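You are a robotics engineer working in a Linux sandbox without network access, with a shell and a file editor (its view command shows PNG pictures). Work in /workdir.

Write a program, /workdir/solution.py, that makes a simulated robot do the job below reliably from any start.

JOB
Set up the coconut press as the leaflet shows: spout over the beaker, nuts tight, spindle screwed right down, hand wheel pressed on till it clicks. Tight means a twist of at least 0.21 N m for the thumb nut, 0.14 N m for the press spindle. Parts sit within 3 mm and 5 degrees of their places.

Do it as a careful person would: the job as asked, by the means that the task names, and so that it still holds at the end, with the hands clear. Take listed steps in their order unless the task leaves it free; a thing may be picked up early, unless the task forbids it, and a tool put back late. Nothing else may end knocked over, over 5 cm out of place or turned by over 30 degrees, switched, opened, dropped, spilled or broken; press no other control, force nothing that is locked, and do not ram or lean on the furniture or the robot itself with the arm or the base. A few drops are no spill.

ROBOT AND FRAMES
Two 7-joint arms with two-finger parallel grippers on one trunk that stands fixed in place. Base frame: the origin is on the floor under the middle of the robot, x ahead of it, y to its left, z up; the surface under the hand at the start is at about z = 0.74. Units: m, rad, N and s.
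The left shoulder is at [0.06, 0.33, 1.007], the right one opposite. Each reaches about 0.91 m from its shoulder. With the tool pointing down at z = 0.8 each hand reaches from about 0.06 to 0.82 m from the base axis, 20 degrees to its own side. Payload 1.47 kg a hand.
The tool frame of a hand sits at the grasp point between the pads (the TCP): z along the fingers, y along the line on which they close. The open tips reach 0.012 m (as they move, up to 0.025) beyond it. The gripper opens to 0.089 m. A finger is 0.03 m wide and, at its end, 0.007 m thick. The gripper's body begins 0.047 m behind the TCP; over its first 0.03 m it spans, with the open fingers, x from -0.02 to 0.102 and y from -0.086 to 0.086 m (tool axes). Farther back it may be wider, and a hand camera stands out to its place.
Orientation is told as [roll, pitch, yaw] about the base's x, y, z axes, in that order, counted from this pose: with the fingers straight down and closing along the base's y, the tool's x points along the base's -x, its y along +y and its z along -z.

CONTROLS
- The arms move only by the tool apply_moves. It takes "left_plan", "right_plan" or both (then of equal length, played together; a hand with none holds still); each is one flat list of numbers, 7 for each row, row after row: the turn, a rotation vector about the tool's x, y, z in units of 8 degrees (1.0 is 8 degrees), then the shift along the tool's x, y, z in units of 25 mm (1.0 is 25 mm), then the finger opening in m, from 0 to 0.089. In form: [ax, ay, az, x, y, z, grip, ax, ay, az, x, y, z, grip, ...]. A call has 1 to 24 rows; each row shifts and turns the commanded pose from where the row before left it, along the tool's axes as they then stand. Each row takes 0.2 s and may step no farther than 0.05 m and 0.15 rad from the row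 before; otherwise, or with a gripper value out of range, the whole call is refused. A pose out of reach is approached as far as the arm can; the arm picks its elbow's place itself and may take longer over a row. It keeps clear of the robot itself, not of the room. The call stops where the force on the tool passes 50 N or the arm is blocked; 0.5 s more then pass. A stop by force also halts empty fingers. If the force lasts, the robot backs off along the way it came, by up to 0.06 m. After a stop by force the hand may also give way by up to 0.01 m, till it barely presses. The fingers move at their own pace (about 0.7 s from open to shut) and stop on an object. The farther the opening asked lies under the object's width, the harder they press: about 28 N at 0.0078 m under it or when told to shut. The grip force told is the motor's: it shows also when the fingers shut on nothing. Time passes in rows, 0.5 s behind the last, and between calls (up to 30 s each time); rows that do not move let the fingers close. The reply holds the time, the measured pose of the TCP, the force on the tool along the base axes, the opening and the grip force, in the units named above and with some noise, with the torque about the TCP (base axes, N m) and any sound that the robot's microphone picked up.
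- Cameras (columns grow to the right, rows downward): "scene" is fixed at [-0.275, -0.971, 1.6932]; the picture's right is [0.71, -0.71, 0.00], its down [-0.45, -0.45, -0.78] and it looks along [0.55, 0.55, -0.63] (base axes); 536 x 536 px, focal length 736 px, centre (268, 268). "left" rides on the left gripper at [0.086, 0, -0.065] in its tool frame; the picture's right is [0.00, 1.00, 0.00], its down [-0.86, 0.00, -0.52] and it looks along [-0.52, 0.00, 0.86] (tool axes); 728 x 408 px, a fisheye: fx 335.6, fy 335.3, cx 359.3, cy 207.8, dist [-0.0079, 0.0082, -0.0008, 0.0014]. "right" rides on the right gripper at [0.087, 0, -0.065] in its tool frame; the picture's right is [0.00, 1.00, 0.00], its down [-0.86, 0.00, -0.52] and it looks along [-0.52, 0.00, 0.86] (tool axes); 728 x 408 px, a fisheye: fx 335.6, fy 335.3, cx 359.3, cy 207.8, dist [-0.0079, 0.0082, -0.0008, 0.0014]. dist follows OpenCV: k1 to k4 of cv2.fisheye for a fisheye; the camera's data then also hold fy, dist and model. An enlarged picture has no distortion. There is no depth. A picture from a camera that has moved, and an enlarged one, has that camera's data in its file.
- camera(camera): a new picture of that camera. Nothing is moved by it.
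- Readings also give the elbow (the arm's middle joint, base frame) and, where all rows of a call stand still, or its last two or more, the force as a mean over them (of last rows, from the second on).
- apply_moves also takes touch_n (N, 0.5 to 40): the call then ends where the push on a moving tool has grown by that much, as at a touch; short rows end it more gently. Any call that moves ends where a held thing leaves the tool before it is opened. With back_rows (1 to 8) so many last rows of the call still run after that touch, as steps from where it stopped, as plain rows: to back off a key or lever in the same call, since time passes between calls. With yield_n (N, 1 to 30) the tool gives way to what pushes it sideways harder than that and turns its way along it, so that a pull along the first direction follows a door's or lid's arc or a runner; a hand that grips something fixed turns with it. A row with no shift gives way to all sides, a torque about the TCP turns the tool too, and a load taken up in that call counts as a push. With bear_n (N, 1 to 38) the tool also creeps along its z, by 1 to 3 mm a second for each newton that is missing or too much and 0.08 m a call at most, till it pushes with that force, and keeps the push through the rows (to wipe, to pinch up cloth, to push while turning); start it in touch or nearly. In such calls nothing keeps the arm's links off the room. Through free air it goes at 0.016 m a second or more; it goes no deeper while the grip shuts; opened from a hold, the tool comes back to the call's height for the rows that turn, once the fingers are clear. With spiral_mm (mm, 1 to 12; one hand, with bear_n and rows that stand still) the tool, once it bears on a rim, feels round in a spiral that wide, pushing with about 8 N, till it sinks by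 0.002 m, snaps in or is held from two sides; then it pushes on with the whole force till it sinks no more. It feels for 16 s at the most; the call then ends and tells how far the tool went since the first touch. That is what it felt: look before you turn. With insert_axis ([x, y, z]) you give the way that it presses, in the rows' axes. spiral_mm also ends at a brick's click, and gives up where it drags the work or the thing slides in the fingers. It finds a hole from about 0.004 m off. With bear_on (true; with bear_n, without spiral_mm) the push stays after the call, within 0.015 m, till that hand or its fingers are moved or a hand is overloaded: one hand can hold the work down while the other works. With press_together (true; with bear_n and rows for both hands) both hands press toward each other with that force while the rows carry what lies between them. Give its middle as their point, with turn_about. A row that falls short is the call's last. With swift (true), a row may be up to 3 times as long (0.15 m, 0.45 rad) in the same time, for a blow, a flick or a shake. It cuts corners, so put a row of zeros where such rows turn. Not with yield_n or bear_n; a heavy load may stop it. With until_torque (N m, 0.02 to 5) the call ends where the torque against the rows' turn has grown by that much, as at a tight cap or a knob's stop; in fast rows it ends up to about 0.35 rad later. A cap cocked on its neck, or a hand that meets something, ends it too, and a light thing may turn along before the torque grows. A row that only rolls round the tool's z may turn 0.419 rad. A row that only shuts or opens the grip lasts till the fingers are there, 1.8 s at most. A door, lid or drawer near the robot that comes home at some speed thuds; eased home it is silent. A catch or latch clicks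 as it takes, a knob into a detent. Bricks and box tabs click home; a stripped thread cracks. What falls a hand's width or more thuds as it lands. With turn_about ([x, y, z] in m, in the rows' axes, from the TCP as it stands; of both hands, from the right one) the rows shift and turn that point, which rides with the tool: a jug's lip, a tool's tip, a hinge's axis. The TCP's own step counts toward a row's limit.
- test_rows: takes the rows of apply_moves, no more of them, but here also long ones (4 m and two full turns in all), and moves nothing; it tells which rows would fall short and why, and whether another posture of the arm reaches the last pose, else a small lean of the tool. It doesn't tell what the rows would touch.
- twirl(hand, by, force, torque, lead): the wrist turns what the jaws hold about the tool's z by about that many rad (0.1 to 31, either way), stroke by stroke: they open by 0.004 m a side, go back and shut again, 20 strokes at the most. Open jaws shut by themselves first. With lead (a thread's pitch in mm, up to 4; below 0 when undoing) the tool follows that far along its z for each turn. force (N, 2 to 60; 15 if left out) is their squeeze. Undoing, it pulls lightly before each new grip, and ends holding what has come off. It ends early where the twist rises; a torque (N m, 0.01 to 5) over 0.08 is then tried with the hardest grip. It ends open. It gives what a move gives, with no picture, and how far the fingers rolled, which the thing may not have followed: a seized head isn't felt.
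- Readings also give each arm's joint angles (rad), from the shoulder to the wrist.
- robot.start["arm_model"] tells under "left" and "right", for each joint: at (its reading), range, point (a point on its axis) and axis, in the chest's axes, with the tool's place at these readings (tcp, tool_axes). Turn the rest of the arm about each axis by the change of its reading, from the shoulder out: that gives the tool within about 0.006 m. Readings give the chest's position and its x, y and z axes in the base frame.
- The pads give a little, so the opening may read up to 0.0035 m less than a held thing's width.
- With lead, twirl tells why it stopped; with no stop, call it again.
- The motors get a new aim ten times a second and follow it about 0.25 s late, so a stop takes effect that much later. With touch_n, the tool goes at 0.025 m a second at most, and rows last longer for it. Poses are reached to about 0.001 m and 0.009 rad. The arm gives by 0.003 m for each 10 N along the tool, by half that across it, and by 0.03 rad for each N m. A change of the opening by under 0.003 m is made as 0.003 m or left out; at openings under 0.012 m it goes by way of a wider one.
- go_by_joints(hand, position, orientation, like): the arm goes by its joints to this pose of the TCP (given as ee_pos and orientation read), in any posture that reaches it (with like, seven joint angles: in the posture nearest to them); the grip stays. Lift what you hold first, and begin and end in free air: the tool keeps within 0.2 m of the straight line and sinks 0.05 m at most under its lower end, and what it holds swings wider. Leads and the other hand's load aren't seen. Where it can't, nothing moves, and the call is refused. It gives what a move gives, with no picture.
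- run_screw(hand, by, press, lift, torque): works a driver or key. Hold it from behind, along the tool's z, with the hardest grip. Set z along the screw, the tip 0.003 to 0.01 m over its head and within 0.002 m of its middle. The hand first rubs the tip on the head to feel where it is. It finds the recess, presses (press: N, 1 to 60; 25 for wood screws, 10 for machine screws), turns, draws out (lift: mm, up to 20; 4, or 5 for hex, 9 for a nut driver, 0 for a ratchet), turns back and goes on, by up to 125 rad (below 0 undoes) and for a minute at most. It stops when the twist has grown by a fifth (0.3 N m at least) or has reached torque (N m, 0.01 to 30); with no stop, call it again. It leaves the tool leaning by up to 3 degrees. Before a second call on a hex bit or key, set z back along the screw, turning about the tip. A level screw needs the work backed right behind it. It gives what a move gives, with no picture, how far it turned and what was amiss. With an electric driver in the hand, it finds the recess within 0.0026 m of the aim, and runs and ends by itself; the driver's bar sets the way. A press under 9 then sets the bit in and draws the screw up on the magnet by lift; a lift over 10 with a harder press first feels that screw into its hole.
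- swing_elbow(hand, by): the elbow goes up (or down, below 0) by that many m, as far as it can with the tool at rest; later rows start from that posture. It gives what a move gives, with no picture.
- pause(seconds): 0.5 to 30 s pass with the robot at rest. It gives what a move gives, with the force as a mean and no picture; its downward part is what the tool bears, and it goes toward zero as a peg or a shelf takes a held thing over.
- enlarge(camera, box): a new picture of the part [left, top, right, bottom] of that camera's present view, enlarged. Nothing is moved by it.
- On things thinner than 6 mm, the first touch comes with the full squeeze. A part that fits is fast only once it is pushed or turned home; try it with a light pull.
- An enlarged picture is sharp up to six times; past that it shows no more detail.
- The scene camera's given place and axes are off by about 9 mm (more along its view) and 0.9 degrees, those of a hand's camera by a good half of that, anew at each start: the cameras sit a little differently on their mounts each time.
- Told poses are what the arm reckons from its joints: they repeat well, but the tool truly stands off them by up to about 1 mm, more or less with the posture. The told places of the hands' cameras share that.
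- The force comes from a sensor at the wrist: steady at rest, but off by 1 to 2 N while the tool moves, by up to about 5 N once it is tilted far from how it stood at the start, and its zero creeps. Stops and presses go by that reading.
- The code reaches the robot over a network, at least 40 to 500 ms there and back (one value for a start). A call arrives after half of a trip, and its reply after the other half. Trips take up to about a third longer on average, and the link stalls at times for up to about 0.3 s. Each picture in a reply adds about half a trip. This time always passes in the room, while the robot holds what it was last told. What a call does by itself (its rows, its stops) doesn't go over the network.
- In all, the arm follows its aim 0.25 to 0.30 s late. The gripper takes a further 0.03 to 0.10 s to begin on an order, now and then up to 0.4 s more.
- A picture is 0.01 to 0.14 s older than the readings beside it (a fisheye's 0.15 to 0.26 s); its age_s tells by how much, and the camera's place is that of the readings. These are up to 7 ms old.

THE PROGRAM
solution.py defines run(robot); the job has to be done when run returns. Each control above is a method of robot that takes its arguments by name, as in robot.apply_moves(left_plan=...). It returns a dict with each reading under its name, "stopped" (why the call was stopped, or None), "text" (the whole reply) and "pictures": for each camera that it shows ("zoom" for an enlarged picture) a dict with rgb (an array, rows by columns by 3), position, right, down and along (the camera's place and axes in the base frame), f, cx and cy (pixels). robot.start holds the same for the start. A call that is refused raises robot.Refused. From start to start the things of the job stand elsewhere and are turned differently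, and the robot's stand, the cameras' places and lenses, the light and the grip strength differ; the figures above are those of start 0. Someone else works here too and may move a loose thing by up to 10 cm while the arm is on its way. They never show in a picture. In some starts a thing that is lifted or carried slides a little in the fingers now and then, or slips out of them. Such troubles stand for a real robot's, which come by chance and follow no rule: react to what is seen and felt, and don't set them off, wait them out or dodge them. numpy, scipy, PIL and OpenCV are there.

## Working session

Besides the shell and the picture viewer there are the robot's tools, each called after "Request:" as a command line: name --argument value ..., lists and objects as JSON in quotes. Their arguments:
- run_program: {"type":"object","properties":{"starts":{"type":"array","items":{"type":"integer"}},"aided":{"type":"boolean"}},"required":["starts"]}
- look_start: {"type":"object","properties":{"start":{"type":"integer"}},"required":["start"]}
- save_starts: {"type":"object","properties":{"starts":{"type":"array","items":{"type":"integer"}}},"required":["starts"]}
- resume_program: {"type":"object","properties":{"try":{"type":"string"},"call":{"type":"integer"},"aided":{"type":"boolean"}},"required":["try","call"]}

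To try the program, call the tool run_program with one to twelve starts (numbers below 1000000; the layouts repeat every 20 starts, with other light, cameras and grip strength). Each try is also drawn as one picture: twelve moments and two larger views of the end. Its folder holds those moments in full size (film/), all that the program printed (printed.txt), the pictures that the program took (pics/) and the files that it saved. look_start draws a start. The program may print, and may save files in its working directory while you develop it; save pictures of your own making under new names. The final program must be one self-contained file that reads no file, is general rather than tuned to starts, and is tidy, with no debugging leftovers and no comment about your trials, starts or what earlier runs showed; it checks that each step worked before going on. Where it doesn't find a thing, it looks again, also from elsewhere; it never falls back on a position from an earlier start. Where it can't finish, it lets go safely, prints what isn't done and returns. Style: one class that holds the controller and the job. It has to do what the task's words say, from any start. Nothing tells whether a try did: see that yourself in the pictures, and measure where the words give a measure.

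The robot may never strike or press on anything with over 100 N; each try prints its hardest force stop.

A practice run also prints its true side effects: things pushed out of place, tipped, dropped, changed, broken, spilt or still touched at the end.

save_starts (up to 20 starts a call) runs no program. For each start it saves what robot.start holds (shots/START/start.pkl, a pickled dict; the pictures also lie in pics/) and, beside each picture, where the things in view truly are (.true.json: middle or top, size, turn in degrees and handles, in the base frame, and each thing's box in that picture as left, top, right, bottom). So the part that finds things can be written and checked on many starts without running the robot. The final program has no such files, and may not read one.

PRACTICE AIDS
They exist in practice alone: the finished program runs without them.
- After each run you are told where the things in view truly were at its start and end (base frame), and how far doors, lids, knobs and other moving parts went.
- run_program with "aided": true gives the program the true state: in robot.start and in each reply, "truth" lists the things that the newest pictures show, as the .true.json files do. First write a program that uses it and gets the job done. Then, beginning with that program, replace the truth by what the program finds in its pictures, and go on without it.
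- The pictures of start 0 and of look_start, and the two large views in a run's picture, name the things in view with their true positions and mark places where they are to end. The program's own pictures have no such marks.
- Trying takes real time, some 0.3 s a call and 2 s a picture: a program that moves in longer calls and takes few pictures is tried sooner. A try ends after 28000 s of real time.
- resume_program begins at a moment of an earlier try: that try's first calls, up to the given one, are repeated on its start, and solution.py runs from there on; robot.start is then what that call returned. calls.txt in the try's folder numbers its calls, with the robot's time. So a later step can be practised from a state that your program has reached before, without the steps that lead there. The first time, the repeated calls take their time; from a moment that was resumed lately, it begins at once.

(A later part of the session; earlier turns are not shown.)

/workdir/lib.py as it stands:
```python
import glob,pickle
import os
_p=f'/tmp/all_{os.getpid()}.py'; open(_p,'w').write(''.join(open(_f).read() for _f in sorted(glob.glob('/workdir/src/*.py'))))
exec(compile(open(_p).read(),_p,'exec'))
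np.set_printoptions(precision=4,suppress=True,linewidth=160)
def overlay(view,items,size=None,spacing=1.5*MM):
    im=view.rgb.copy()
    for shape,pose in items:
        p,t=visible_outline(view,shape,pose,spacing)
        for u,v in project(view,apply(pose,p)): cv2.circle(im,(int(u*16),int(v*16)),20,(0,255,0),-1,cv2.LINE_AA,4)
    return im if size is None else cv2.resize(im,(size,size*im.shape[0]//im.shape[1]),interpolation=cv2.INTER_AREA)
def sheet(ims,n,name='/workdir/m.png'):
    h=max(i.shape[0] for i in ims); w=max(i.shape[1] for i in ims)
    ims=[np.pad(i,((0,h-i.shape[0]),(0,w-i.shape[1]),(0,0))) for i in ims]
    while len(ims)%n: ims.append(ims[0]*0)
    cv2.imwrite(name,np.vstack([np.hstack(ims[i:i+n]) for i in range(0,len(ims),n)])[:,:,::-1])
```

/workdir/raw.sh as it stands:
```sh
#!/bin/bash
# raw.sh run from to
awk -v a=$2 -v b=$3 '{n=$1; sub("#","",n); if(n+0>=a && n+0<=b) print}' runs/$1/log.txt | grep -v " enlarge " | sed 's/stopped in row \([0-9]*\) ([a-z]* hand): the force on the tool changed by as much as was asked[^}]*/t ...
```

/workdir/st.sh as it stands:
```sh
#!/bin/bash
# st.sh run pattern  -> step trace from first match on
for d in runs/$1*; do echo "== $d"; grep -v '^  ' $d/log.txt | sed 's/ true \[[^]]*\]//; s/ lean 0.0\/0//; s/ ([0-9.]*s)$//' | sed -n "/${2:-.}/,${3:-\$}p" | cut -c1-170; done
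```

```bash
cd /workdir && cat src/g_plan.py src/h_job.py; cat dev_log.py
```

```text
    # ----------------------------------------------------------------------- planning

    def in_press(self, name, pose):
        return np.linalg.norm((pose - self.seat(name))[:3, 3]) < 0.025

    def best_spin(self, name, pose, hand, grasp):
        """The least strain with which a hand can hold a part at a pose, and the spin for it."""
        arm, part, seated = self.arms[hand], PARTS[name], self.in_press(name, pose)
        solids = self.solids(name, "basket" if name == "cake" and seated else None)
        gap = grasp.release if seated else grasp.opening
        load, best = placed(shape_of(name)[:3], inverse(grasp.pose)), (np.inf, None)
        for spin in part.spins:
            tool = pose @ spin @ grasp.pose
            empty = [tool, tool @ shift(z=-0.035), *column(arm, backed_off(arm, tool))]
            laden = column(arm, raised(tool, part.free)) if seated else []
            worst = 0
            for index, stop in enumerate(empty + laden):
                if worst < best[0]:
                    worst = max(worst, strain(arm, stop, gap, solids, load * (index > len(empty))))
            if worst < best[0]:
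                best = worst, spin
        return best

    def best_move(self, name, source, goal, known):
        """The easiest way for one hand to bring a part from one pose to another, if any."""
        def end(pose, hand, grasp):
            key = pose.tobytes(), hand, id(grasp)
            if key not in known:
                known[key] = self.best_spin(name, pose, hand, grasp)
            return known[key]

        best = SimpleNamespace(cost=np.inf)
        for grasp, hand in itertools.product(PARTS[name].grasps, HANDS):
            cost = grasp.cost + 0.1 * (hand != self.hand)
            for pose in (goal, source) if self.in_press(name, goal) else (source, goal):
                cost += end(pose, hand, grasp)[0] if cost < best.cost else 0
            if cost < best.cost:
                best = SimpleNamespace(cost=cost, hand=hand, grasp=grasp, goal=goal,
                                       take=end(source, hand, grasp)[1],
                                       give=end(goal, hand, grasp)[1])
        return best

    def free_places(self, name, near):
        """Poses in which a part could rest on a bare part of the table, the handiest first."""
        shape, solids = shape_of(name), self.solids(name)
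        spots = np.array([(x, y, TABLE_Z + 5 * MM) for x, y in GRID[:, ::3, ::3].reshape(2, -1).T
                          if cv2.pointPolygonTest(self.table, (x, y), False) > 0])
        merits = (np.minimum(distance_to(solids, spots), 0.11) - 0.2 * np.abs(spots[:, 0] - 0.47)
                  - 0.1 * np.linalg.norm(spots[:, :2] - near[:2, 3], axis=1))
        for _ in range(10):
            spot = spots[merits.argmax()]
            merits[np.linalg.norm(spots - spot, axis=1) < 0.06] = -np.inf
            for yaw in range(0, 360, 45 if name in ("pan", "bar", "spindle") else 360):
                place = standing(*spot[:2], yaw=yaw * DEG)
                place = lying(place) if name == "spindle" else place
                if clearance(placed(shape, place), solids) > 0.01:
                    yield place

    def plan(self, name):
        """The next move of a part: to its seat, or to a place from which that is much easier."""
        source, seat, known = self.poses[name], self.seat(name), {}
        best = self.best_move(name, source, seat, known)
        least = best.cost - RELAY_COST
        for index, place in enumerate(self.free_places(name, source) if least > 1 else []):
            if index >= 16 and np.isfinite(least):
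                break
            onward = self.best_move(name, place, seat, known)
            if onward.cost < least:
                move = self.best_move(name, source, place, known)
                if move.cost + onward.cost < least:
                    best, least = move, move.cost + onward.cost
        if np.isinf(least):
            raise Trouble(f"the {name} lies where no hand can take it")
        return best

    # ------------------------------------------------------------- picking and placing

    def pick(self, name, move):
        def aim():
            return self.poses[name] @ move.take @ grasp.pose

        grasp, seated = move.grasp, self.in_press(name, self.poses[name])
        self.use(move.hand)
        self.set_grip(grasp.release if seated else grasp.opening)
        self.travel(backed_off(self.arm, aim()))
        self.measure(name, self.look_at(name), 10 * MM)
        if not self.move(aim() @ shift(z=-0.05), aim(), step=5 * MM, touch_n=TOUCH):
            if np.linalg.norm((self.tool - aim())[:3, 3]) > 2 * MM:
                raise Trouble(f"the fingers met something on their way to the {name}")
            self.go(raised(self.arm.aim, MM))
        self.measure(name, self.look_at(name))
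        hold = inverse(grasp.pose)
        offset = (inverse(self.tool) @ aim())[:3, 3] * [1, 0, 1]
        self.set_grip(grasp.squeeze)
        self.load = SimpleNamespace(name=name, grasp=grasp, hold=shift(*offset) @ hold)
        del self.poses[name]
        self.go(raised(self.arm.aim, PARTS[name].free if seated else 5 * MM), step=5 * MM)
        if not seated:
            self.go(backed_off(self.arm, self.arm.aim), step=0.015)
        if not self.is_holding():
            raise Trouble(f"the {name} is not in the fingers")

    def is_holding(self):
        return (abs(self.reading("finger_gap") - self.load.grasp.width) < 3.5 * MM
                and self.reading("finger_force") > 1)

    def sink(self, goal):
        """Lowers the load as long as it gives; returns how far above the goal it came to rest."""
        while True:
            before = self.tool[2, 3]
            free = self.move(raised(goal, -1.5 * MM), step=3 * MM, touch_n=TOUCH)
            if not self.is_holding():
                raise Trouble(f"the {self.load.name} slipped out")
            height = self.tool[2, 3] - goal[2, 3]
            if free or height < SEATED or before - self.tool[2, 3] < 1.5 * MM:
                return height
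            goal = at_height(self.tool, goal[2, 3])

    def insert(self, name, move):
        """Brings the load down into its seat, feeling around where it comes to rest too high."""
        def aim():
            return self.seat(name) @ move.give @ inverse(self.load.hold)

        def take_aim(span):
            view = self.look(placed(shape_of(name), self.seat(name)) + self.carried(self.tool)
                             + placed(shape_of(part.parent), self.poses[part.parent]))
            self.measure_hold(view)
            spread = (2, 2, 2, 0, 0, 1) if lean(self.tool) > 40 * DEG else LEVEL
            self.measure(part.parent, view, span, spread)

        part = PARTS[name]
        self.travel(column(self.arm, raised(aim(), part.free))[-1])
        take_aim(8 * MM)
        self.go(*column(self.arm, raised(aim(), part.free))[::-1], step=0.015)
        take_aim(2 * MM)
        self.go(raised(aim(), part.free))
        if name == "cake":
            return self.lower_cake(aim())
        height = self.sink(raised(aim(), 2 * MM * (name == "plate")))
        for offset in SEARCH:
            if height < SEATED:
                return
            self.go(raised(self.arm.aim, 3 * MM))
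            self.measure_hold(self.look(self.carried(self.tool)))
            goal = shift(offset.real, offset.imag) @ aim()
            self.go(at_height(goal, self.arm.aim[2, 3]))
            height = self.sink(goal)
        self.go(raised(aim(), part.free))
        raise Trouble(f"the {name} doesn't go into its place")

    def lower_cake(self, goal):
        """Lowers the cake as deep into the basket as the fingers can open there."""
        deepest = self.poses["basket"][2, 3] + 51 * MM + tip_reach(self.load.grasp.width)
        goal = at_height(goal, max(goal[2, 3], deepest))
        self.move(goal, step=4 * MM, touch_n=TOUCH)
        if self.tool[2, 3] - goal[2, 3] > 6 * MM:
            raise Trouble("the cake doesn't go into the basket")

    def release(self):
        """Opens the fingers and draws them back; in the basket they first come off its wall."""
        load, self.load = self.load, None
        self.poses[load.name] = self.tool @ load.hold
        self.set_grip(load.grasp.release)
        if load.name == "cake":
            self.set_grip(load.grasp.width if self.in_press("cake", self.poses["cake"]) else OPEN)
        self.withdraw()

    def withdraw(self):
        self.go(self.arm.aim @ shift(z=-0.03), backed_off(self.arm, self.arm.aim), step=8 * MM)

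    def lay_down(self, place):
        """Puts the load on a bare place on the table."""
        self.travel(backed_off(self.arm, place @ inverse(self.load.hold)))
        goal = place @ inverse(self.load.hold)
        self.move(raised(goal, 0.02), raised(goal, -MM), step=4 * MM, touch_n=TOUCH)
        self.release()

    def free_hand(self):
        """After a trouble: puts down what the hand still holds and gets clear."""
        if self.load and self.is_holding():
            name, grasp = self.load.name, self.load.grasp
            self.go(*column(self.arm, self.arm.aim), step=0.015)
            for place in self.free_places(name, self.tool):
                cost, spin = self.best_spin(name, place, self.hand, grasp)
                if np.isfinite(cost):
                    return self.lay_down(place @ spin)
            raise Trouble(f"there is no room to put the {name} down")
        if self.load:
            return self.release()
        self.withdraw()

    def press_home(self):
        """Pushes the held wheel down, harder each time, till it clicks."""
        for force in (14, 22, 30, 36, 40):
            if self.state.get("heard"):
                break
            self.move(raised(self.arm.aim, -0.036), step=1.6 * MM, touch_n=force)
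        if not self.state.get("heard"):
            raise Trouble("the wheel doesn't click")

    def place(self, name):
        """Brings a part into its seat, looking for it anew whenever something goes wrong."""
        lost = name == "spindle"
        for _ in range(ATTEMPTS):
            if lost:
                self.find_again(name)
            move, lost = self.plan(name), True
            try:
                self.pick(name, move)
                if not self.in_press(name, move.goal):
                    self.lay_down(move.goal @ move.give)
                    continue
                self.insert(name, move)
                if name == "wheel":
                    self.press_home()
                self.release()
                if self.is_seated(name):
                    return
                lost = False
            except Trouble as trouble:
                print(f"Trying again: {trouble}.")
                self.free_hand()
        raise Trouble(f"the {name} could not be put in its place")

    # ----------------------------------------------------------------------- screwing

    def plan_strokes(self, name):
        """The hand, grasp, first yaw and length of the longest free stroke around a thread."""
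        thread, centre = PARTS[name].thread, shift(*self.poses[name][:3, 3])
        solids, best = self.solids(name), SimpleNamespace(merit=0)
        for grasp, hand in itertools.product(thread.grasps, HANDS):
            arm = self.arms[hand]
            yaws = bearing(arm, centre[:3, 3]) + np.arange(135, -136, -15) * DEG
            strains = [max(strain(arm, raised(centre, z) @ turn(z=yaw) @ grasp.pose,
                                  grasp.release, solids) for z in (0.02, -thread.travel))
                       for yaw in yaws]
            for first, last in itertools.combinations(range(len(yaws)), 2):
                cost = max(strains[first:last + 1]) + 3 * grasp.cost + 0.3 * (hand != self.hand)
                if (last - first) / (3 + cost) > best.merit:
                    best = SimpleNamespace(merit=(last - first) / (3 + cost), hand=hand,
                                           grasp=grasp, yaw=yaws[first],
                                           angle=yaws[first] - yaws[last])
        if not best.merit:
            raise Trouble(f"no hand can turn the {name}")
        return best

    def twist(self, grasp, angle, pitch=0.0, **options):
        """Turns the hand clockwise about the gripped part's axis, following a thread's pitch."""
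        row = 0.14 if lean(grasp.pose) > DEG else 0.3 if pitch else 0.4
        axis = self.arm.aim @ inverse(grasp.pose)
        angles = np.linspace(0, angle, int(np.ceil(abs(angle) / row)) + 2)[1:]
        return self.follow([axis @ standing(0, 0, -pitch * by / (2 * np.pi), -by) @ grasp.pose
                            for by in angles], **options)

    def torque_about(self, name):
        lever = (self.tool - self.poses[name])[:3, 3]
        return (self.reading("moment") + np.cross(lever, self.reading("force")))[2]

    def tighten(self, name, strokes, unloaded):
        """Turns on in small steps and tells whether the twist got well over the one asked."""
        thread, torques = PARTS[name].thread, [0, 0]
        for _ in range(min(14, int(strokes.angle / 0.08))):
            self.twist(strokes.grasp, 0.08, thread.pitch / 2)
            torques.append(self.torque_about(name) - unloaded)
            if np.mean(torques[-3:]) > 1.35 * thread.torque:
                break
        return sorted(torques)[-2] > 1.15 * thread.torque

    def screw(self, name):
        """Turns a part down its thread, stroke by stroke, till it is tight."""
        def first_grip():
            x, y, z = *self.poses[name][:2, 3], top - min(sunk, thread.travel)
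            return standing(x, y, z, strokes.yaw) @ grasp.pose

        thread, strokes = PARTS[name].thread, self.plan_strokes(name)
        grasp, top, sunk, stiff = strokes.grasp, self.seat(name)[2, 3], 0.0, False
        advance = thread.pitch * strokes.angle / (2 * np.pi)
        self.use(strokes.hand)
        self.set_grip(grasp.opening)
        self.travel(backed_off(self.arm, first_grip()))
        self.measure(name, self.look_at(name))
        if not self.move(first_grip() @ shift(z=-0.035), first_grip(), step=5 * MM, touch_n=TOUCH):
            raise Trouble(f"the fingers met something on their way to the {name}")
        self.measure(name, self.look_at(name))
        while sunk < 1.5 * thread.travel + 4 * advance:
            self.go(first_grip())
            unloaded, start = self.torque_about(name), self.arm.aim
            self.set_grip(grasp.squeeze)
            if stiff and self.tighten(name, strokes, unloaded):
                self.set_grip(grasp.opening)
                self.withdraw()
                if self.is_seated(name, thread.travel):
                    return
                raise Trouble(f"the {name} is tight but not down")
            stiff = not stiff and not self.twist(grasp, strokes.angle, thread.pitch,
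                                                 until_torque=0.6 * thread.torque)
            sunk += advance
            self.set_grip(grasp.release)
            rolls = [split_pose(self.arm, pose)[5] for pose in (self.arm.aim, start)]
            self.twist(grasp, rolls[0] - rolls[1])
        raise Trouble(f"the {name} doesn't get tight")

    # ------------------------------------------------------------------------ the job

    def get_ready(self):
        for self.hand in reversed(HANDS):
            self.follow([at_height(self.tool, z) for z in np.linspace(self.tool[2, 3], REST_Z, 6)])
            self.straighten()
        for x in SURVEY_LINES[:-1]:
            try:
                return self.take_stock(x)
            except Trouble as trouble:
                print(f"Looking again: {trouble}.")
        self.take_stock(SURVEY_LINES[-1])

    def set_up(self):
        try:
            self.get_ready()
            for name, part in PARTS.items():
                self.place(name)
                if part.thread:
                    self.screw(name)
                self.fitted.append(name)
            print("The press is set up.")
        except (Trouble, self.robot.Refused) as trouble:
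            missing = ", ".join(name for name in PARTS if name not in self.fitted)
            print(f"Stopped: {trouble}. Not done: {missing}.")
            self.free_hand()
        self.rest()


def run(robot):
    CoconutPress(robot).set_up()


import pickle,time,traceback
np.set_printoptions(precision=1,suppress=True,linewidth=200)
T0=time.time(); LOG=open('log.txt','w'); TRUTH={}; SNAP={}
def say(*a): print(*a,file=LOG,flush=True)
CENTRE={'base':(0,-.0313,.098),'pan':(0,-.015,.013),'beaker':(0,0,.0205),'basket':(0,0,.031),'cake':(0,0,.024),'plate':(0,0,.019),'bar':(0,0,.0105),'nut':(0,0,.008),'spindle':(0,0,.0365),'wheel':(0,0,.016),'holder':(0,0,.015)}
def terr(name,pose):
    T=[t for t in TRUTH.get('now',[]) if t['name'].split()[-1]==kind(name)]
    if not T or kind(name) not in CENTRE: return f'at {(pose[:3,3]-[0,0,.74])*1000} lean {lean(pose)/DEG:.1f}'
    c=apply(pose,CENTRE[kind(name)]); t=min(T,key=lambda t:np.linalg.norm(c-t['centre']))
    y=f" yaw {wrap(heading(pose)-t['yaw']*DEG)/DEG:.1f}" if name in('pan','base') else ''
    return f"err {(c-t['centre'])*1000} lean {lean(pose)/DEG:.1f}/{t['tilt']}{y} true {t['centre']}"
class Spy:
    def __init__(s,robot): s.r=robot; s.start=robot.start; s.Refused=robot.Refused; s.n=0; s.t=0
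    def __getattr__(s,name):
        def call(**k):
            r=getattr(s.r,name)(**k); s.n+=1; s.t=r.get('time_s',s.t)
            h=k.get('hand') or ('left' if 'left_plan' in k else 'right' if 'right_plan' in k else None)
            o={a:(round(b,3) if isinstance(b,float) else b) for a,b in k.items() if a not in('left_plan','right_plan','hand','like','position','orientation')}
            if h:
                x={a:b for a,b in r.items() if not a.startswith(('left','right','chest','text','pictures','truth','time_s','stopped ')) and b is not None}
                say(f"  #{s.n} t{s.t:.0f} {name[:5]} {h[0]} {o or ''} p",np.array(r[h+'_ee_pos'])*1000-[0,0,740],'o',r[h+'_orientation'],'F',r[h+'_force'],'M',r[h+'_moment'],'g',round(r[h+'_finger_gap']*1000,1),r[h+'_finger_force'],'J',np.array(r[h+'_joint angles']),x or '')
            elif name!='pause':
                say(f"  #{s.n} {name} {o}"); TRUTH['now']=r.get('truth') or []
                j=s.job; SNAP[s.n]=dict(hand=j.hand,tool=j.tool,gap=float(j.reading('finger_gap')),poses=dict(j.poses),load=j.load and SimpleNamespace(**vars(j.load)),corr={h:j.arms[h].correction for h in HANDS},truth=TRUTH['now'],table=j.table,fitted=list(j.fitted))
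            return r
        return call
def traced(fn,before=None,after=None):
    def call(j,*a,**k):
        if before: say(f'#{j.robot.n} t{j.robot.t:.0f}/{time.time()-T0:.0f} >',fn.__name__,before(j,*a,**k))
        t=time.process_time()
        try: r=fn(j,*a,**k)
        except Trouble as e:
            say(f'#{j.robot.n} !!',fn.__name__,e); raise
        if after: say(f'#{j.robot.n} <',fn.__name__,after(j,r,*a,**k),f'({time.process_time()-t:.1f}s)')
        return r
    setattr(CoconutPress,fn.__name__,call)
C_=CoconutPress
for f_ in (C_.place,C_.screw,C_.find_again): traced(f_,lambda j,n,*a,**k:n)
traced(C_.free_hand,lambda j:'')
traced(C_.take_stock,lambda j,x:x)
traced(C_.calibrate_camera,None,lambda j,r:f"{j.hand} {r[:3,3]*1000} {rotation_vector(r)*1000} "+terr('base',j.poses['base']))
traced(C_.measure,None,lambda j,r,n,*a,**k:f'{n} {r:.2f} '+terr(n,j.poses[n]))
traced(C_.measure_hold,None,lambda j,r,*a:f"{j.load.name} {r:.2f} slid {(j.load.hold-inverse(j.load.grasp.pose))[:3,3]*1000} {rotation_vector(j.load.hold@j.load.grasp.pose)/DEG} "+terr(j.load.name,j.tool@j.load.hold))
traced(C_.is_seated,None,lambda j,r,n,*a:f"{n} {r} off {(j.poses[n]-j.seat(n))[:3,3]*1000} {FITS[-2:]} "+terr(n,j.poses[n]))
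traced(C_.inspect_spindle,None,lambda j,r,*a:f"{r} {FITS[-2:]} "+terr('spindle',j.poses['spindle']))
traced(C_.plan,None,lambda j,r,n:f"{n} {r.hand} grasp {[g is r.grasp for g in PARTS[n].grasps].index(True)} cost {r.cost:.2f} take {heading(r.take)/DEG:.0f} give {heading(r.give)/DEG:.0f} {'' if j.in_press(n,r.goal) else 'RELAY '+str(r.goal[:3,3]*1000)}")
traced(C_.plan_strokes,None,lambda j,r,n:f"{n} {r.hand} pitch {lean(r.grasp.pose)/DEG:.0f} angle {r.angle:.1f}")
traced(C_.sink,None,lambda j,r,*a:f'{r*1000:.1f}')
traced(C_.tighten,None,lambda j,r,*a:f'{r}')
FITS=[]
def settle(*a,_f=settle,**k):
    p,s=_f(*a,**k); FITS.append(f'{s:.2f} z{p[2,3]*1000-740:.1f} l{lean(p)/DEG:.1f}'); return p,s
def calibrate(*a,_f=calibrate):
    r=_f(*a); say('calib score',round(r[2],3)); return r
def run(robot):
    spy=Spy(robot); spy.job=j=CoconutPress(spy)
    try: j.set_up()
    except Exception: say(traceback.format_exc()); print(traceback.format_exc()[-400:])
    pickle.dump(SNAP,open('snap.pkl','wb'))
```

```bash
cd /workdir && ./st.sh 028_start2 "place cake" | head -60; ./st.sh 028_start17 "place cake" | head -40
```

```text
== runs/028_start2
#149 t305/659 > place cake
#149 < plan cake left grasp 0 cost 1.05 take 0 give -150 
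#155 < measure cake 0.70 err [0.6 0.3 0. ]
#158 < measure cake 0.49 err [ 0.5 -0.2  0. ]
#166 < measure_hold cake 0.62 slid [ 1.2 -0.1 -0.7] [ 0.1 -0.7  0. ] err [ 0.7 -0.8 -0.2] lean 1.0/0
#166 < measure basket 0.76 err [0.3 0.9 0. ]
#169 < measure_hold cake 0.61 slid [ 1.7 -0.2 -0.4] [ 0.  -0.6  0. ] err [ 0.7 -0.8 -0. ] lean 0.1/1
#169 < measure basket 0.76 err [0.7 0.5 0. ]
#176 < is_seated cake False off [-2.4  2.1 -5. ] ['0.51 z70.0 l0.0', '0.70 z65.0 l2.9'] err [-1.9  2.6 -5. ] lean 2.9/0
#176 < plan cake left grasp 0 cost 0.99 take -30 give -150 
#181 < measure cake 0.53 err [-1.2 -1.4 -5. ] lean 2.9/0
#182 t369/778 > free_hand 
#183 t372/782 > find_again cake
#252 !! find_again the cake was not found
#252 !! place the cake was not found
#252 t470/937 > free_hand 
== runs/028_start17
#148 t324/709 > place cake
#148 < plan cake right grasp 0 cost 1.09 take 60 give 30 
#156 < measure cake 0.71 err [-0.6  0.5  0. ]
#159 < measure cake 0.67 err [-0.7  0.5  0. ]
#166 < measure_hold cake 0.57 slid [ 2.4 -0.5 -0. ] [ 0.1  0.7 -0. ] err [1.7 1.5 2.1] lean 0.8/0
#166 < measure basket 0.75 err [-0.1 -0.   0. ]
#169 < measure_hold cake 0.48 slid [ 2.4 -0.4 -0. ] [0.1 0.7 0. ] err [1.8 1.4 2. ] lean 0.3/1
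#169 < measure basket 0.70 err [-0.1  0.1  0. ]
#176 < is_seated cake False off [-4.9 -2.7  0. ] ['0.79 z70.0 l0.0', '0.80 z70.4 l0.5'] err [0.1 0.4 0. ]
#176 < plan cake right grasp 0 cost 0.88 take -30 give 30 
#181 < measure cake 0.78 err [0.7 0.  0. ]
#182 t393/830 > free_hand 
#183 t396/835 > find_again cake
#252 !! find_again the cake was not found
#252 !! place the cake was not found
#252 t506/1012 > free_hand 
```

```bash
cd /workdir && ls runs | tail -12; grep -v '^  ' runs/028_start1/log.txt | cut -c1-170 | head -30; cat pv.py rl.py
```

```text
027_start28
027_start3
027_start9
028_start0
028_start1
028_start11
028_start16
028_start17
028_start2
028_start3
028_start5
028_start9
#4 t12/16 > take_stock 0.5
calib score 0.638
#47 < calibrate_camera right [-3.3  2.7 -1.6] [2.8 2.8 4.1] err [ 0.1 -0.5  0. ] lean 0.0/0 yaw 0.4 true [0.497, 0.034, 0.838] (3.5s)
calib score 0.639
#67 < calibrate_camera left [-0.2  2.2  4.7] [11.6 -4.8 -3.2] err [ 0.4 -0.8  0. ] lean 0.0/0 yaw -0.2 true [0.497, 0.034, 0.838] (5.2s)
#67 t117/325 > place beaker
#67 < plan beaker right grasp 0 cost 1.17 take 60 give 90  (5.0s)
#76 < measure beaker 0.88 err [-0.6 -0.5  0.5] lean 0.0/0 true [0.295, 0.129, 0.76] (0.6s)
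#79 < measure beaker 0.86 err [-1.  -1.   0.5] lean 0.0/0 true [0.295, 0.129, 0.76] (0.5s)
#82 t181/420 > free_hand 
#84 t185/425 > find_again beaker
#156 !! find_again the beaker was not found
#156 !! place the beaker was not found
#156 t297/591 > free_hand 
from rl import *
import sys
# pv.py size cols run:n[:name,name] ...
ims=[]
for a in sys.argv[3:]:
    a=a.split(':'); d=Run(a[0]).get(int(a[1])); it=[]
    for n in (a[2].split(',') if len(a)>2 else []):
        it.append((shape_of(d.load.name),d.tool@d.load.hold) if n=='load' else (shape_of(n),d.poses[n]))
    ims.append(overlay(d.view,it,int(sys.argv[1]),3*MM))
sheet(ims,int(sys.argv[2]))
from lib import *
import json,time
from PIL import Image
class Run:
    def __init__(s,name):
        s.dir=glob.glob(f'/workdir/runs/{name}')[0]; s.snap=pickle.load(open(s.dir+'/snap.pkl','rb'))
        fs=sorted([f for f in glob.glob(s.dir+'/pics/*.png') if '/000_' not in f],key=lambda f:int(f.split('/')[-1].split('_')[0]))
        assert len(fs)==len(s.snap),(len(fs),len(s.snap))
        s.file=dict(zip(sorted(s.snap),fs))
    def get(s,n):
        n=max(k for k in s.snap if k<=n); d=SimpleNamespace(**s.snap[n]); f=s.file[n]
        p=json.load(open(f[:-4]+'.json')); p['rgb']=np.array(Image.open(f).convert('RGB'))
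        d.view=make_view(p,camera_pose(p)@d.corr[d.hand],placed(fingers(d.gap),d.tool)); d.file=f; d.n=n
        d.solids=lambda *w:[x for k,q in d.poses.items() if k not in w for x in placed(shape_of(k),q)]
        return d
CENTRE={'base':(0,-.0313,.098),'pan':(0,-.015,.013),'beaker':(0,0,.0205),'basket':(0,0,.031),'cake':(0,0,.024),'plate':(0,0,.019),'bar':(0,0,.0105),'nut':(0,0,.008),'spindle':(0,0,.0365),'wheel':(0,0,.016),'holder':(0,0,.015)}
def truth_of(d,name,pose):
    T=[t for t in d.truth if t['name'].split()[-1]==kind(name)]
    c=apply(pose,CENTRE[kind(name)]); return min(T,key=lambda t:np.linalg.norm(c-t['centre'])) if T else None
def terr(d,name,pose):
    t=truth_of(d,name,pose)
    if t is None: return np.full(5,np.nan)
    return np.round(np.r_[(apply(pose,CENTRE[kind(name)])-t['centre'])*1000,wrap(heading(pose)-t['yaw']*DEG)/DEG,lean(pose)/DEG],1)
```

```bash
cd /workdir && ./raw.sh 028_start1 74 86 330; echo; ./raw.sh 028_start2 166 183; echo; ./raw.sh 028_start17 166 183; python3 pv.py 500 3 028_start1:79:beaker 028_start1:88 028_start2:169:load,basket 028_start2:176:cake 028_start17:169:load,basket 028_start17:176:cake
```

```text
  #74 t167 r  p [294.4 128.7 114.1] o [0.002, 0.0, -2.091] F [-0.3, 0.0, 0.0] M [0.0, -0.05, 0.01] g 72.2 0.0 
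#76 < measure beaker 0.88 err [-0.6 -0.5  0.5] lean 0.0/0 true [0.295, 0.129, 0.76] (0.6s)
  #77 t173 r {'touch_n': 4} p [293.6 128.4  39.6] o [-0.007, 0.004, -2.1] F [-0.1, 0.3, 0.3] M [-0.04, -0.03, 0.01] g 72.2 0.2 
#79 < measure beaker 0.86 err [-1.  -1.   0.5] lean 0.0/0 true [0.295, 0.129, 0.76] (0.5s)
  #80 t178 r  p [293.5 128.5  39.8] o [-0.007, 0.004, -2.1] F [-0.1, 0.3, -0.1] M [-0.03, -0.01, 0.01] g 48.8 16.8 
  #81 t179 r  p [293.4 128.3  43.9] o [-0.007, 0.004, -2.1] F [-0.2, 0.1, -0.1] M [-0.01, -0.05, 0.01] g 48.8 16.9 
  #82 t181 r  p [293.8 128.3 119.4] o [-0.005, 0.0, -2.099] F [-0.1, 0.0, 0.1] M [0.01, -0.02, 0.01] g 43.7 0.1 {'stopped': 'stopped in row 7 (right hand): the held thing left the tool; the commanded pose is now the measured one', 'heard': 'thud'}
#82 t181/420 > free_hand 
  #83 t182 r  p [294.1 128.5 119.1] o [-0.005, 0.0, -2.099] F [-0.1, 0.0, 0.2] M [0.01, -0.03, 0.01] g 61.4 0.1 
  #84 t185 r  p [293.9 128.  194.6] o [-0.005, 0.0, -2.099] F [-0.1, 0.2, 0.1] M [-0.01, -0.03, 0.01] g 61.4 0.0 
#84 t185/425 > find_again beaker
  #85 t190 r  p [ 359.8 -520.7  330.3] o [-0.002, -0.004, 2.576] F [-0.2, 0.2, -0.2] M [-0.02, -0.04, 0.01] g 61.4 0.1 
  #86 t192 r  p [ 360.8 -519.7  330.4] o [0.0, -0.002, 2.578] F [-0.2, 0.1, 0.0] M [0.0, -0.04, 0.0] g 61.4 0.1 

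#166 < measure_hold cake 0.62 slid [ 1.2 -0.1 -0.7] [ 0.1 -0.7  0. ] err [ 0.7 -0.8 -0.2] lean 1.0/0 true [0.372, -0.002, 1.005] (0.6s)
#166 < measure basket 0.76 err [0.3 0.9 0. ] lean 0.0/0 true [0.371, -0.002, 0.841] (0.3s)
  #167 t341 l  p [370.    0.8 201.3] o [0.002, 0.012, 2.338] F [0.3, -0.2, 0.1] M [0.03, 0.05, -0.02] g 47.5 1.9 
#169 < measure_hold cake 0.61 slid [ 1.7 -0.2 -0.4] [ 0.  -0.6  0. ] err [ 0.7 -0.8 -0. ] lean 0.1/1 true [0.371, 0.0, 0.906] (0.5s)
#169 < measure basket 0.76 err [0.7 0.5 0. ] lean 0.0/0 true [0.371, -0.002, 0.841] (0.4s)
  #170 t345 l  p [370.   -0.2 201.4] o [0.002, 0.012, 2.338] F [-0.2, -0.1, 0.0] M [0.02, -0.02, -0.02] g 47.5 1.5 
  #171 t348 l {'touch_n': 4} p [370.8  -0.7 144.7] o [0.002, 0.012, 2.338] F [-0.2, -0.1, -0.1] M [0.01, -0.03, -0.02] g 47.5 1.9 
  #172 t350 l  p [371.   -0.9 145.2] o [0.002, 0.014, 2.339] F [-0.1, -0.5, 1.8] M [0.04, -0.05, -0.03] g 57.2 0.5 
  #173 t351 l  p [370.6  -0.5 144.5] o [0.002, 0.012, 2.339] F [0.0, -0.1, 0.7] M [0.01, 0.0, -0.01] g 48.4 0.2 
  #174 t354 l  p [370.3   0.8 219.6] o [0.002, 0.014, 2.339] F [0.2, 0.0, 0.5] M [-0.01, 0.02, -0.02] g 48.4 0.1 
#176 < is_seated cake False off [-2.4  2.1 -5. ] ['0.51 z70.0 l0.0', '0.70 z65.0 l2.9'] err [-1.9  2.6 -5. ] lean 2.9/0 true [0.372, -0.003, 0.834] (0.6s)
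#176 < plan cake left grasp 0 cost 0.99 take -30 give -150  (2.1s)
  #177 t359 l  p [370.1   0.6 219.4] o [0.002, 0.012, 2.339] F [0.1, 0.0, 0.5] M [-0.01, 0.01, -0.02] g 57.2 0.1 
  #178 t363 l  p [374.3  -5.1 200.3] o [-0.042, 0.031, -1.848] F [0.3, -0.3, 0.6] M [0.04, 0.03, -0.02] g 57.2 0.1 
  #179 t364 l  p [374.2  -5.1 200.4] o [-0.042, 0.031, -1.848] F [0.2, -0.2, 0.6] M [0.02, 0.02, -0.02] g 57.2 0.0 
#181 < measure cake 0.53 err [-1.2 -1.4 -5. ] lean 2.9/0 true [0.372, -0.003, 0.834] (0.5s)
  #182 t369 l {'touch_n': 4} p [373.2  -7.3 154.8] o [-0.042, 0.031, -1.896] F [-0.8, 0.1, 2.3] M [0.0, -0.03, -0.03] g 57.2 0.0 {'stopped': "touch 13}
#182 t369/778 > free_hand 
  #183 t372 l  p [374.8 -10.4 229.6] o [-0.042, 0.031, -1.896] F [0.2, -0.1, 0.5] M [0.0, 0.02, -0.02] g 57.2 0.1 
#183 t372/782 > find_again cake

#166 < measure_hold cake 0.57 slid [ 2.4 -0.5 -0. ] [ 0.1  0.7 -0. ] err [1.7 1.5 2.1] lean 0.8/0 true [0.494, 0.009, 1.002] (0.6s)
#166 < measure basket 0.75 err [-0.1 -0.   0. ] lean 0.0/0 true [0.493, 0.009, 0.841] (0.3s)
  #167 t365 r  p [490.6   7.4 201.7] o [0.0, -0.016, -2.658] F [-0.5, 0.0, -0.6] M [0.0, -0.08, 0.0] g 47.1 2.1 
#169 < measure_hold cake 0.48 slid [ 2.4 -0.4 -0. ] [0.1 0.7 0. ] err [1.8 1.4 2. ] lean 0.3/1 true [0.49, 0.007, 0.904] (0.5s)
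#169 < measure basket 0.70 err [-0.1  0.1  0. ] lean 0.0/0 true [0.493, 0.009, 0.841] (0.3s)
  #170 t369 r  p [491.8   7.5 201.6] o [0.0, -0.016, -2.65] F [-1.0, 0.0, -0.5] M [0.01, -0.15, -0.01] g 47.1 3.1 
  #171 t373 r {'touch_n': 4} p [491.    7.6 142.7] o [0.0, -0.017, -2.65] F [-0.5, -0.1, -0.5] M [0.03, -0.07, 0.0] g 47.1 2.3 
  #172 t374 r  p [491.1   7.6 142.7] o [0.0, -0.016, -2.65] F [-0.4, -0.2, -0.3] M [0.06, -0.07, 0.0] g 56.8 0.1 
  #173 t375 r  p [491.1   7.4 143.9] o [0.0, -0.016, -2.65] F [-0.3, -0.3, 0.3] M [0.06, -0.05, -0.02] g 47.6 0.0 
  #174 t378 r  p [491.7   8.6 218.3] o [0.0, -0.016, -2.65] F [-0.5, 0.0, 0.1] M [0.02, -0.08, -0.01] g 47.6 0.0 
#176 < is_seated cake False off [-4.9 -2.7  0. ] ['0.79 z70.0 l0.0', '0.80 z70.4 l0.5'] err [0.1 0.4 0. ] lean 0.0/0 true [0.488, 0.006, 0.834] (0.7s)
#176 < plan cake right grasp 0 cost 0.88 take -30 give 30  (1.8s)
  #177 t384 r  p [491.7   8.5 218.2] o [0.0, -0.016, -2.65] F [-0.6, 0.0, 0.1] M [0.02, -0.1, -0.01] g 57.5 0.0 
  #178 t386 r  p [487.7   6.2 205.3] o [0.0, 0.002, 2.583] F [-0.5, 0.1, 0.3] M [0.01, -0.08, -0.02] g 57.5 0.0 
  #179 t388 r  p [487.7   6.1 205.3] o [0.0, 0.002, 2.583] F [-0.4, -0.1, 0.0] M [0.04, -0.08, -0.01] g 57.5 0.1 
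#181 < measure cake 0.78 err [0.7 0.  0. ] lean 0.0/0 true [0.488, 0.006, 0.834] (0.4s)
  #182 t393 r {'touch_n': 4} p [487.9   6.1 153.1] o [0.002, 0.002, 2.583] F [-0.4, -0.2, 1.1] M [-0.01, -0.02, 0.0] g 58.0 0.7 {'stopped': "touch 14}
#182 t393/830 > free_hand 
  #183 t396 r  p [488.    6.  228.1] o [0.0, 0.002, 2.583] F [-0.5, 0.0, 0.0] M [0.02, -0.09, -0.02] g 57.5 0.1 
#183 t396/835 > find_again cake
```

View /workdir/m.png

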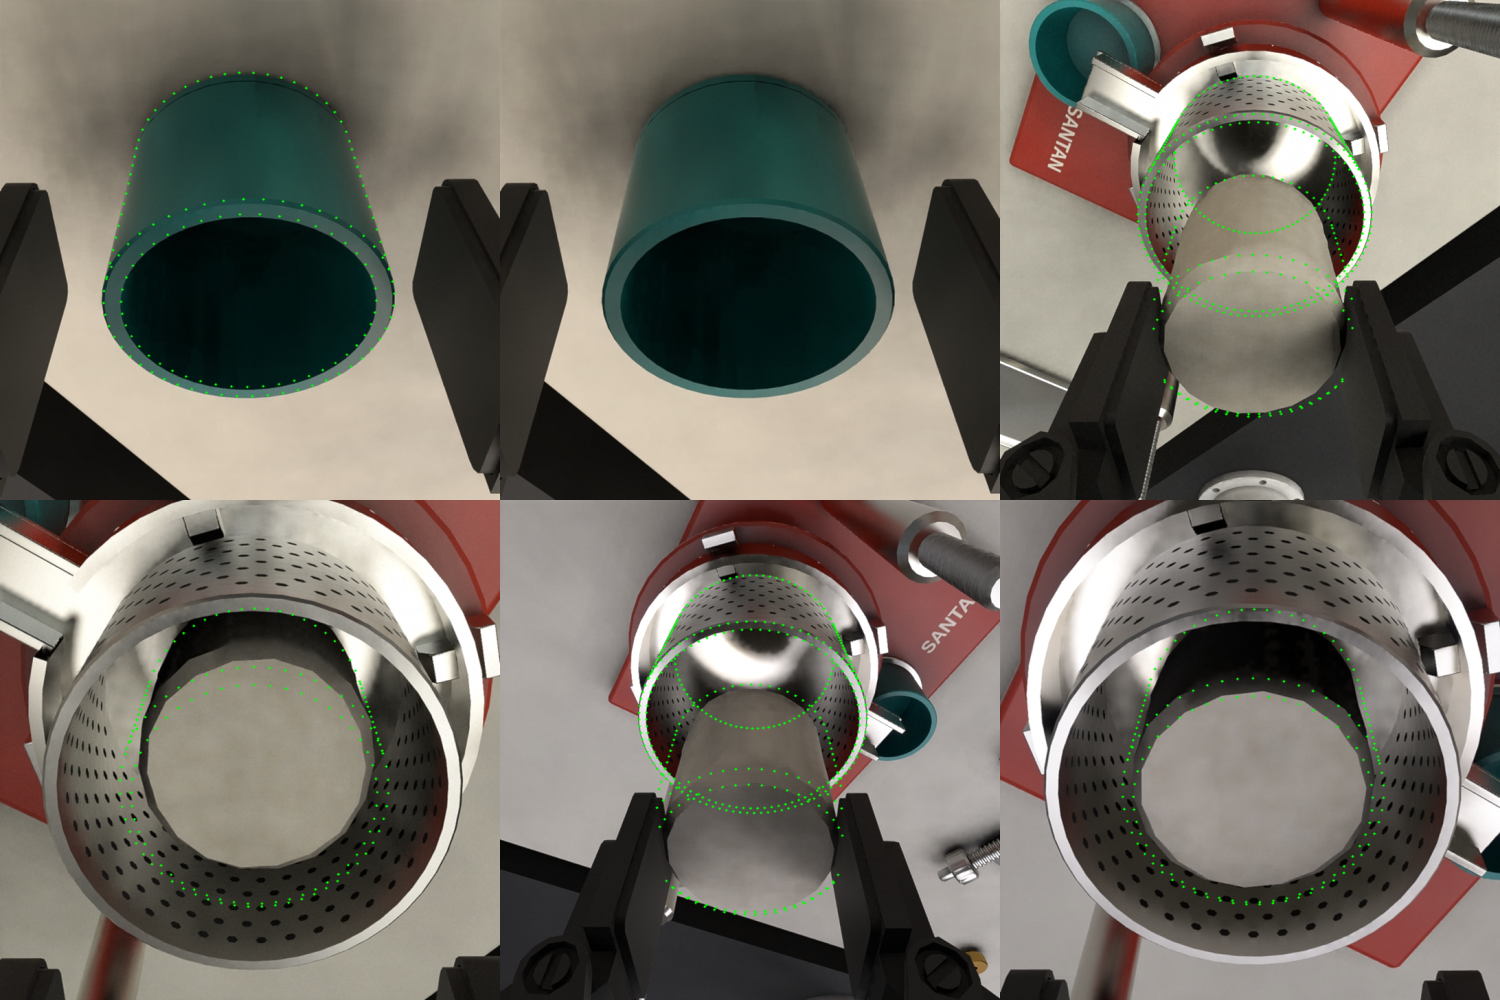

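```bash
cd /workdir && grep -l "left the tool" runs/*/log.txt runs/*/printed.txt 2>/dev/null; for f in $(grep -l "left the tool" runs/*/log.txt); do echo "== $f"; grep -B4 -A1 "left the tool" $f | grep -v enlarge | sed 's/ J \[[^]]*\]//' | cut -c1-260; done; ls runs | wc -l
```

```text
runs/011_start1/log.txt
runs/015_start1/log.txt
runs/020_start1/log.txt
runs/023_start1/log.txt
runs/027_start17/log.txt
runs/028_start1/log.txt
runs/028_start11/log.txt
runs/028_start2/log.txt
runs/027_start17/printed.txt
runs/028_start1/printed.txt
runs/028_start11/printed.txt
== runs/011_start1/log.txt
#2 t110 apply l  p [326.4 392.2  61.4] o [-0.004, 0.004, 2.354] F [0.4, -0.1, 0.3] M [0.03, 0.04, 0.0] g 54.0 0.1 
#3 t111 apply l  p [326.4 392.2  61.4] o [-0.004, 0.004, 2.354] F [0.2, -0.2, 0.3] M [0.04, 0.02, -0.01] g 59.6 0.1 
#4 t112 apply l  p [326.5 392.2  61.5] o [-0.004, 0.004, 2.354] F [0.1, -0.1, 0.7] M [0.03, 0.05, 0.0] g 54.0 0.8 
#5 t113 apply l  p [326.5 392.2  61.4] o [-0.004, 0.004, 2.354] F [0.1, -0.2, 0.1] M [0.03, 0.01, 0.0] g 59.9 0.1 
#6 t115 apply l  p [326.5 392.1  61.7] o [-0.004, 0.004, 2.354] F [0.3, 0.0, 0.1] M [0.0, 0.05, 0.0] g 54.8 0.1 {'stopped': 'stopped in row 1 (left hand): the held thing left the tool; the commanded pose is now the measured one', 'stopped in row 1 (left hand)'
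#7 t116 apply l  p [326.5 392.1  61.7] o [-0.004, 0.004, 2.354] F [0.3, 0.0, 0.1] M [-0.01, 0.06, 0.0] g 59.9 0.0 
== runs/015_start1/log.txt
     [0.537, -0.044, 0.943] 92.0 4 [0.934, 0.952]
#3 t222 apply r  p [537.1 -44.3 224.2] o [-0.002, 0.0, 1.445] F [-0.4, 0.0, 0.6] M [0.01, -0.07, 0.02] g 39.6 0.1 
#4 t225 apply r  p [536.5 -44.1 223.6] o [0.0, -0.003, -0.431] F [-0.4, 0.6, -0.1] M [-0.09, -0.07, 0.01] g 39.6 0.1 
#5 t227 apply r  p [537.2 -42.8 226.5] o [0.0, -0.004, -0.434] F [-0.1, 0.2, 1.3] M [-0.03, -0.03, 0.01] g 20.0 0.0 {'stopped': 'stopped in row 1 (right hand): the held thing left the tool; the commanded pose is now the measured one', 'stopped in row 1 (right 
#6 t232 apply r {'until_torque': 0.15} p [537.3 -43.5 226.5] o [-0.001, 0.002, 1.443] F [-0.1, 0.4, 0.3] M [-0.04, -0.05, 0.01] g 20.0 0.1 
== runs/020_start1/log.txt
     [('g plate', [0.529, 0.038, 0.877], 157.0, 0), ('spindle', [0.385, -0.081, 0.752], 160.0, 81)]
#11 t411/88 apply r {'touch_n': 4} p [515.2  58.9 202.9] o [0.022, -0.356, -0.602] F [-1.6, 0.2, 2.8] M [0.06, -0.08, 0.03] g 45.5 0.7 {'stopped': "stopped in row 2 (right hand): the force on the tool changed by as much as was asked; the commanded pose now lie
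#12 t413/96 apply r  p [515.4  59.6 205.5] o [0.016, -0.349, -0.6] F [-2.9, -0.1, 6.8] M [0.0, -0.03, 0.03] g 0.0 22.5 {'stops so far': '1, the hardest at 72 N'}
#13 t414/102 apply r {'until_torque': 0.12} p [515.3  58.3 205.9] o [0.091, -0.334, -0.829] F [-1.6, -0.2, 2.6] M [-0.04, -0.1, 0.0] g 0.0 22.1 {'stopped': 'stopped in row 3 (right hand): the held thing left the tool; the commanded pose is now the measured one
== runs/023_start1/log.txt
R drop 0.016 0.012 [ -1.2  -0.1 -35.4] 0 [ -1.2  -0.1 -50.4] 0.0551
#65 t175/144 apply l  p [326.1 392.1  78.4] o [0.003, -0.004, 2.363] F [-0.1, -0.2, 0.1] M [0.04, -0.03, -0.01] g 69.9 0.1 
#67 t177/148 apply l  p [324.9 392.1  62.2] o [0.0, 0.007, 2.354] F [0.2, 0.0, 0.0] M [0.0, 0.02, -0.02] g 69.9 0.0 
#68 t179/153 apply l  p [324.6 392.1  62.9] o [0.0, 0.007, 2.354] F [0.3, 0.0, -0.1] M [0.0, 0.02, 0.0] g 50.3 6.6 {'stopped': 'stopped in row 1 (left hand): the held thing left the tool; the commanded pose is now the measured one', 'stopped in row 1 (left han
#69 t181/157 apply l  p [324.5 392.2  78.3] o [-0.001, -0.002, 2.354] F [-0.1, -0.1, -1.0] M [0.03, -0.01, 0.0] g 48.5 1.8 
--
#81 t192/180 apply l  p [324.8 391.7  80.5] o [0.0, 0.002, 2.358] F [-0.1, -0.1, -0.2] M [0.03, -0.02, 0.0] g 69.9 0.0 
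#83 t194/183 apply l  p [324.  391.   58.4] o [0.0, 0.002, 2.358] F [0.1, -0.3, -0.1] M [0.04, 0.01, 0.0] g 69.9 0.1 
#84 t196/186 apply l  p [324.1 391.   58.8] o [0.0, 0.002, 2.358] F [-0.2, -0.1, 1.6] M [0.04, -0.02, 0.0] g 49.2 2.0 
#85 t197/188 apply l  p [323.8 390.9  66.1] o [-0.002, 0.002, 2.358] F [0.0, 0.0, -0.5] M [0.01, 0.0, 0.0] g 48.8 2.0 {'stopped': 'stopped in row 2 (left hand): the held thing left the tool; the commanded pose is now the measured one', 'stopped in row 2 (left 
== runs/027_start17/log.txt
#160 < measure cake 0.67 err [-0.4  0.6  0. ] lean 0.0/0 true [0.298, 0.243, 0.768] (0.4s)
  #161 t353 apply r  p [297.  243.4  65.2] o [0.0, 0.0, -2.091] F [-0.3, 0.2, 1.8] M [0.0, -0.09, 0.0] g 48.8 2.2 
  #162 t354 apply r  p [298.  242.8  69.4] o [0.0, -0.002, -2.091] F [-0.6, -0.1, -0.7] M [0.03, -0.09, 0.0] g 48.3 2.2 
  #163 t355 apply r  p [297.6 243.2 107.6] o [-0.001, 0.002, -2.091] F [-0.6, 0.0, 0.2] M [0.02, -0.1, 0.01] g 48.1 0.0 {'stopped': 'stopped in row 4 (right hand): the held thing left the tool; the commanded pose is now the measured one'}
#163 t355/649 > free_hand 
== runs/028_start1/log.txt
#79 < measure beaker 0.86 err [-1.  -1.   0.5] lean 0.0/0 true [0.295, 0.129, 0.76] (0.5s)
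  #80 t178 apply r  p [293.5 128.5  39.8] o [-0.007, 0.004, -2.1] F [-0.1, 0.3, -0.1] M [-0.03, -0.01, 0.01] g 48.8 16.8 
  #81 t179 apply r  p [293.4 128.3  43.9] o [-0.007, 0.004, -2.1] F [-0.2, 0.1, -0.1] M [-0.01, -0.05, 0.01] g 48.8 16.9 
  #82 t181 apply r  p [293.8 128.3 119.4] o [-0.005, 0.0, -2.099] F [-0.1, 0.0, 0.1] M [0.01, -0.02, 0.01] g 43.7 0.1 {'stopped': 'stopped in row 7 (right hand): the held thing left the tool; the commanded pose is now the measured one', 'heard': 'thud'}
#82 t181/420 > free_hand 
== runs/028_start11/log.txt
  #169 t340 apply l {'touch_n': 4} p [405.9 387.4  64.4] o [0.0, 0.002, -2.884] F [0.1, 0.1, 0.1] M [-0.01, 0.01, 0.01] g 74.4 0.1 
#171 < measure cake 0.42 err [-0.6 -0.1  0. ] lean 0.0/0 true [0.406, 0.387, 0.768] (0.5s)
  #172 t343 apply l  p [406.3 387.5  65.3] o [0.0, 0.002, -2.884] F [0.5, 0.0, 1.9] M [-0.02, 0.05, 0.01] g 48.0 3.9 
  #173 t344 apply l  p [406.2 387.6  69.7] o [0.0, 0.002, -2.885] F [0.5, 0.2, 0.0] M [-0.04, 0.05, 0.0] g 49.2 9.0 {'stopped': 'stopped in row 3 (left hand): the held thing left the tool; the commanded pose is now the measured one'}
#173 t344/723 > free_hand 
== runs/028_start2/log.txt
#155 < measure cake 0.70 err [0.6 0.3 0. ] lean 0.0/0 true [0.339, 0.358, 0.768] (0.4s)
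  #156 t322 apply l {'touch_n': 4} p [339.2 358.6  63.9] o [0.002, 0.0, 3.138] F [0.1, 0.0, 0.7] M [-0.01, 0.01, -0.02] g 74.8 0.1 
#158 < measure cake 0.49 err [ 0.5 -0.2  0. ] lean 0.0/0 true [0.339, 0.358, 0.768] (0.5s)
  #159 t326 apply l  p [339.  358.4  63.9] o [0.002, 0.002, 3.14] F [0.2, 0.0, -0.1] M [-0.02, 0.03, -0.02] g 47.5 1.8 {'stopped': 'stopped in row 1 (left hand): the held thing left the tool; the commanded pose is now the measured one'}
  #160 t327 apply l  p [339.4 358.6  69. ] o [0.002, 0.002, 3.14] F [0.0, -0.3, 0.1] M [0.04, 0.0, -0.02] g 47.5 1.8 
60
```

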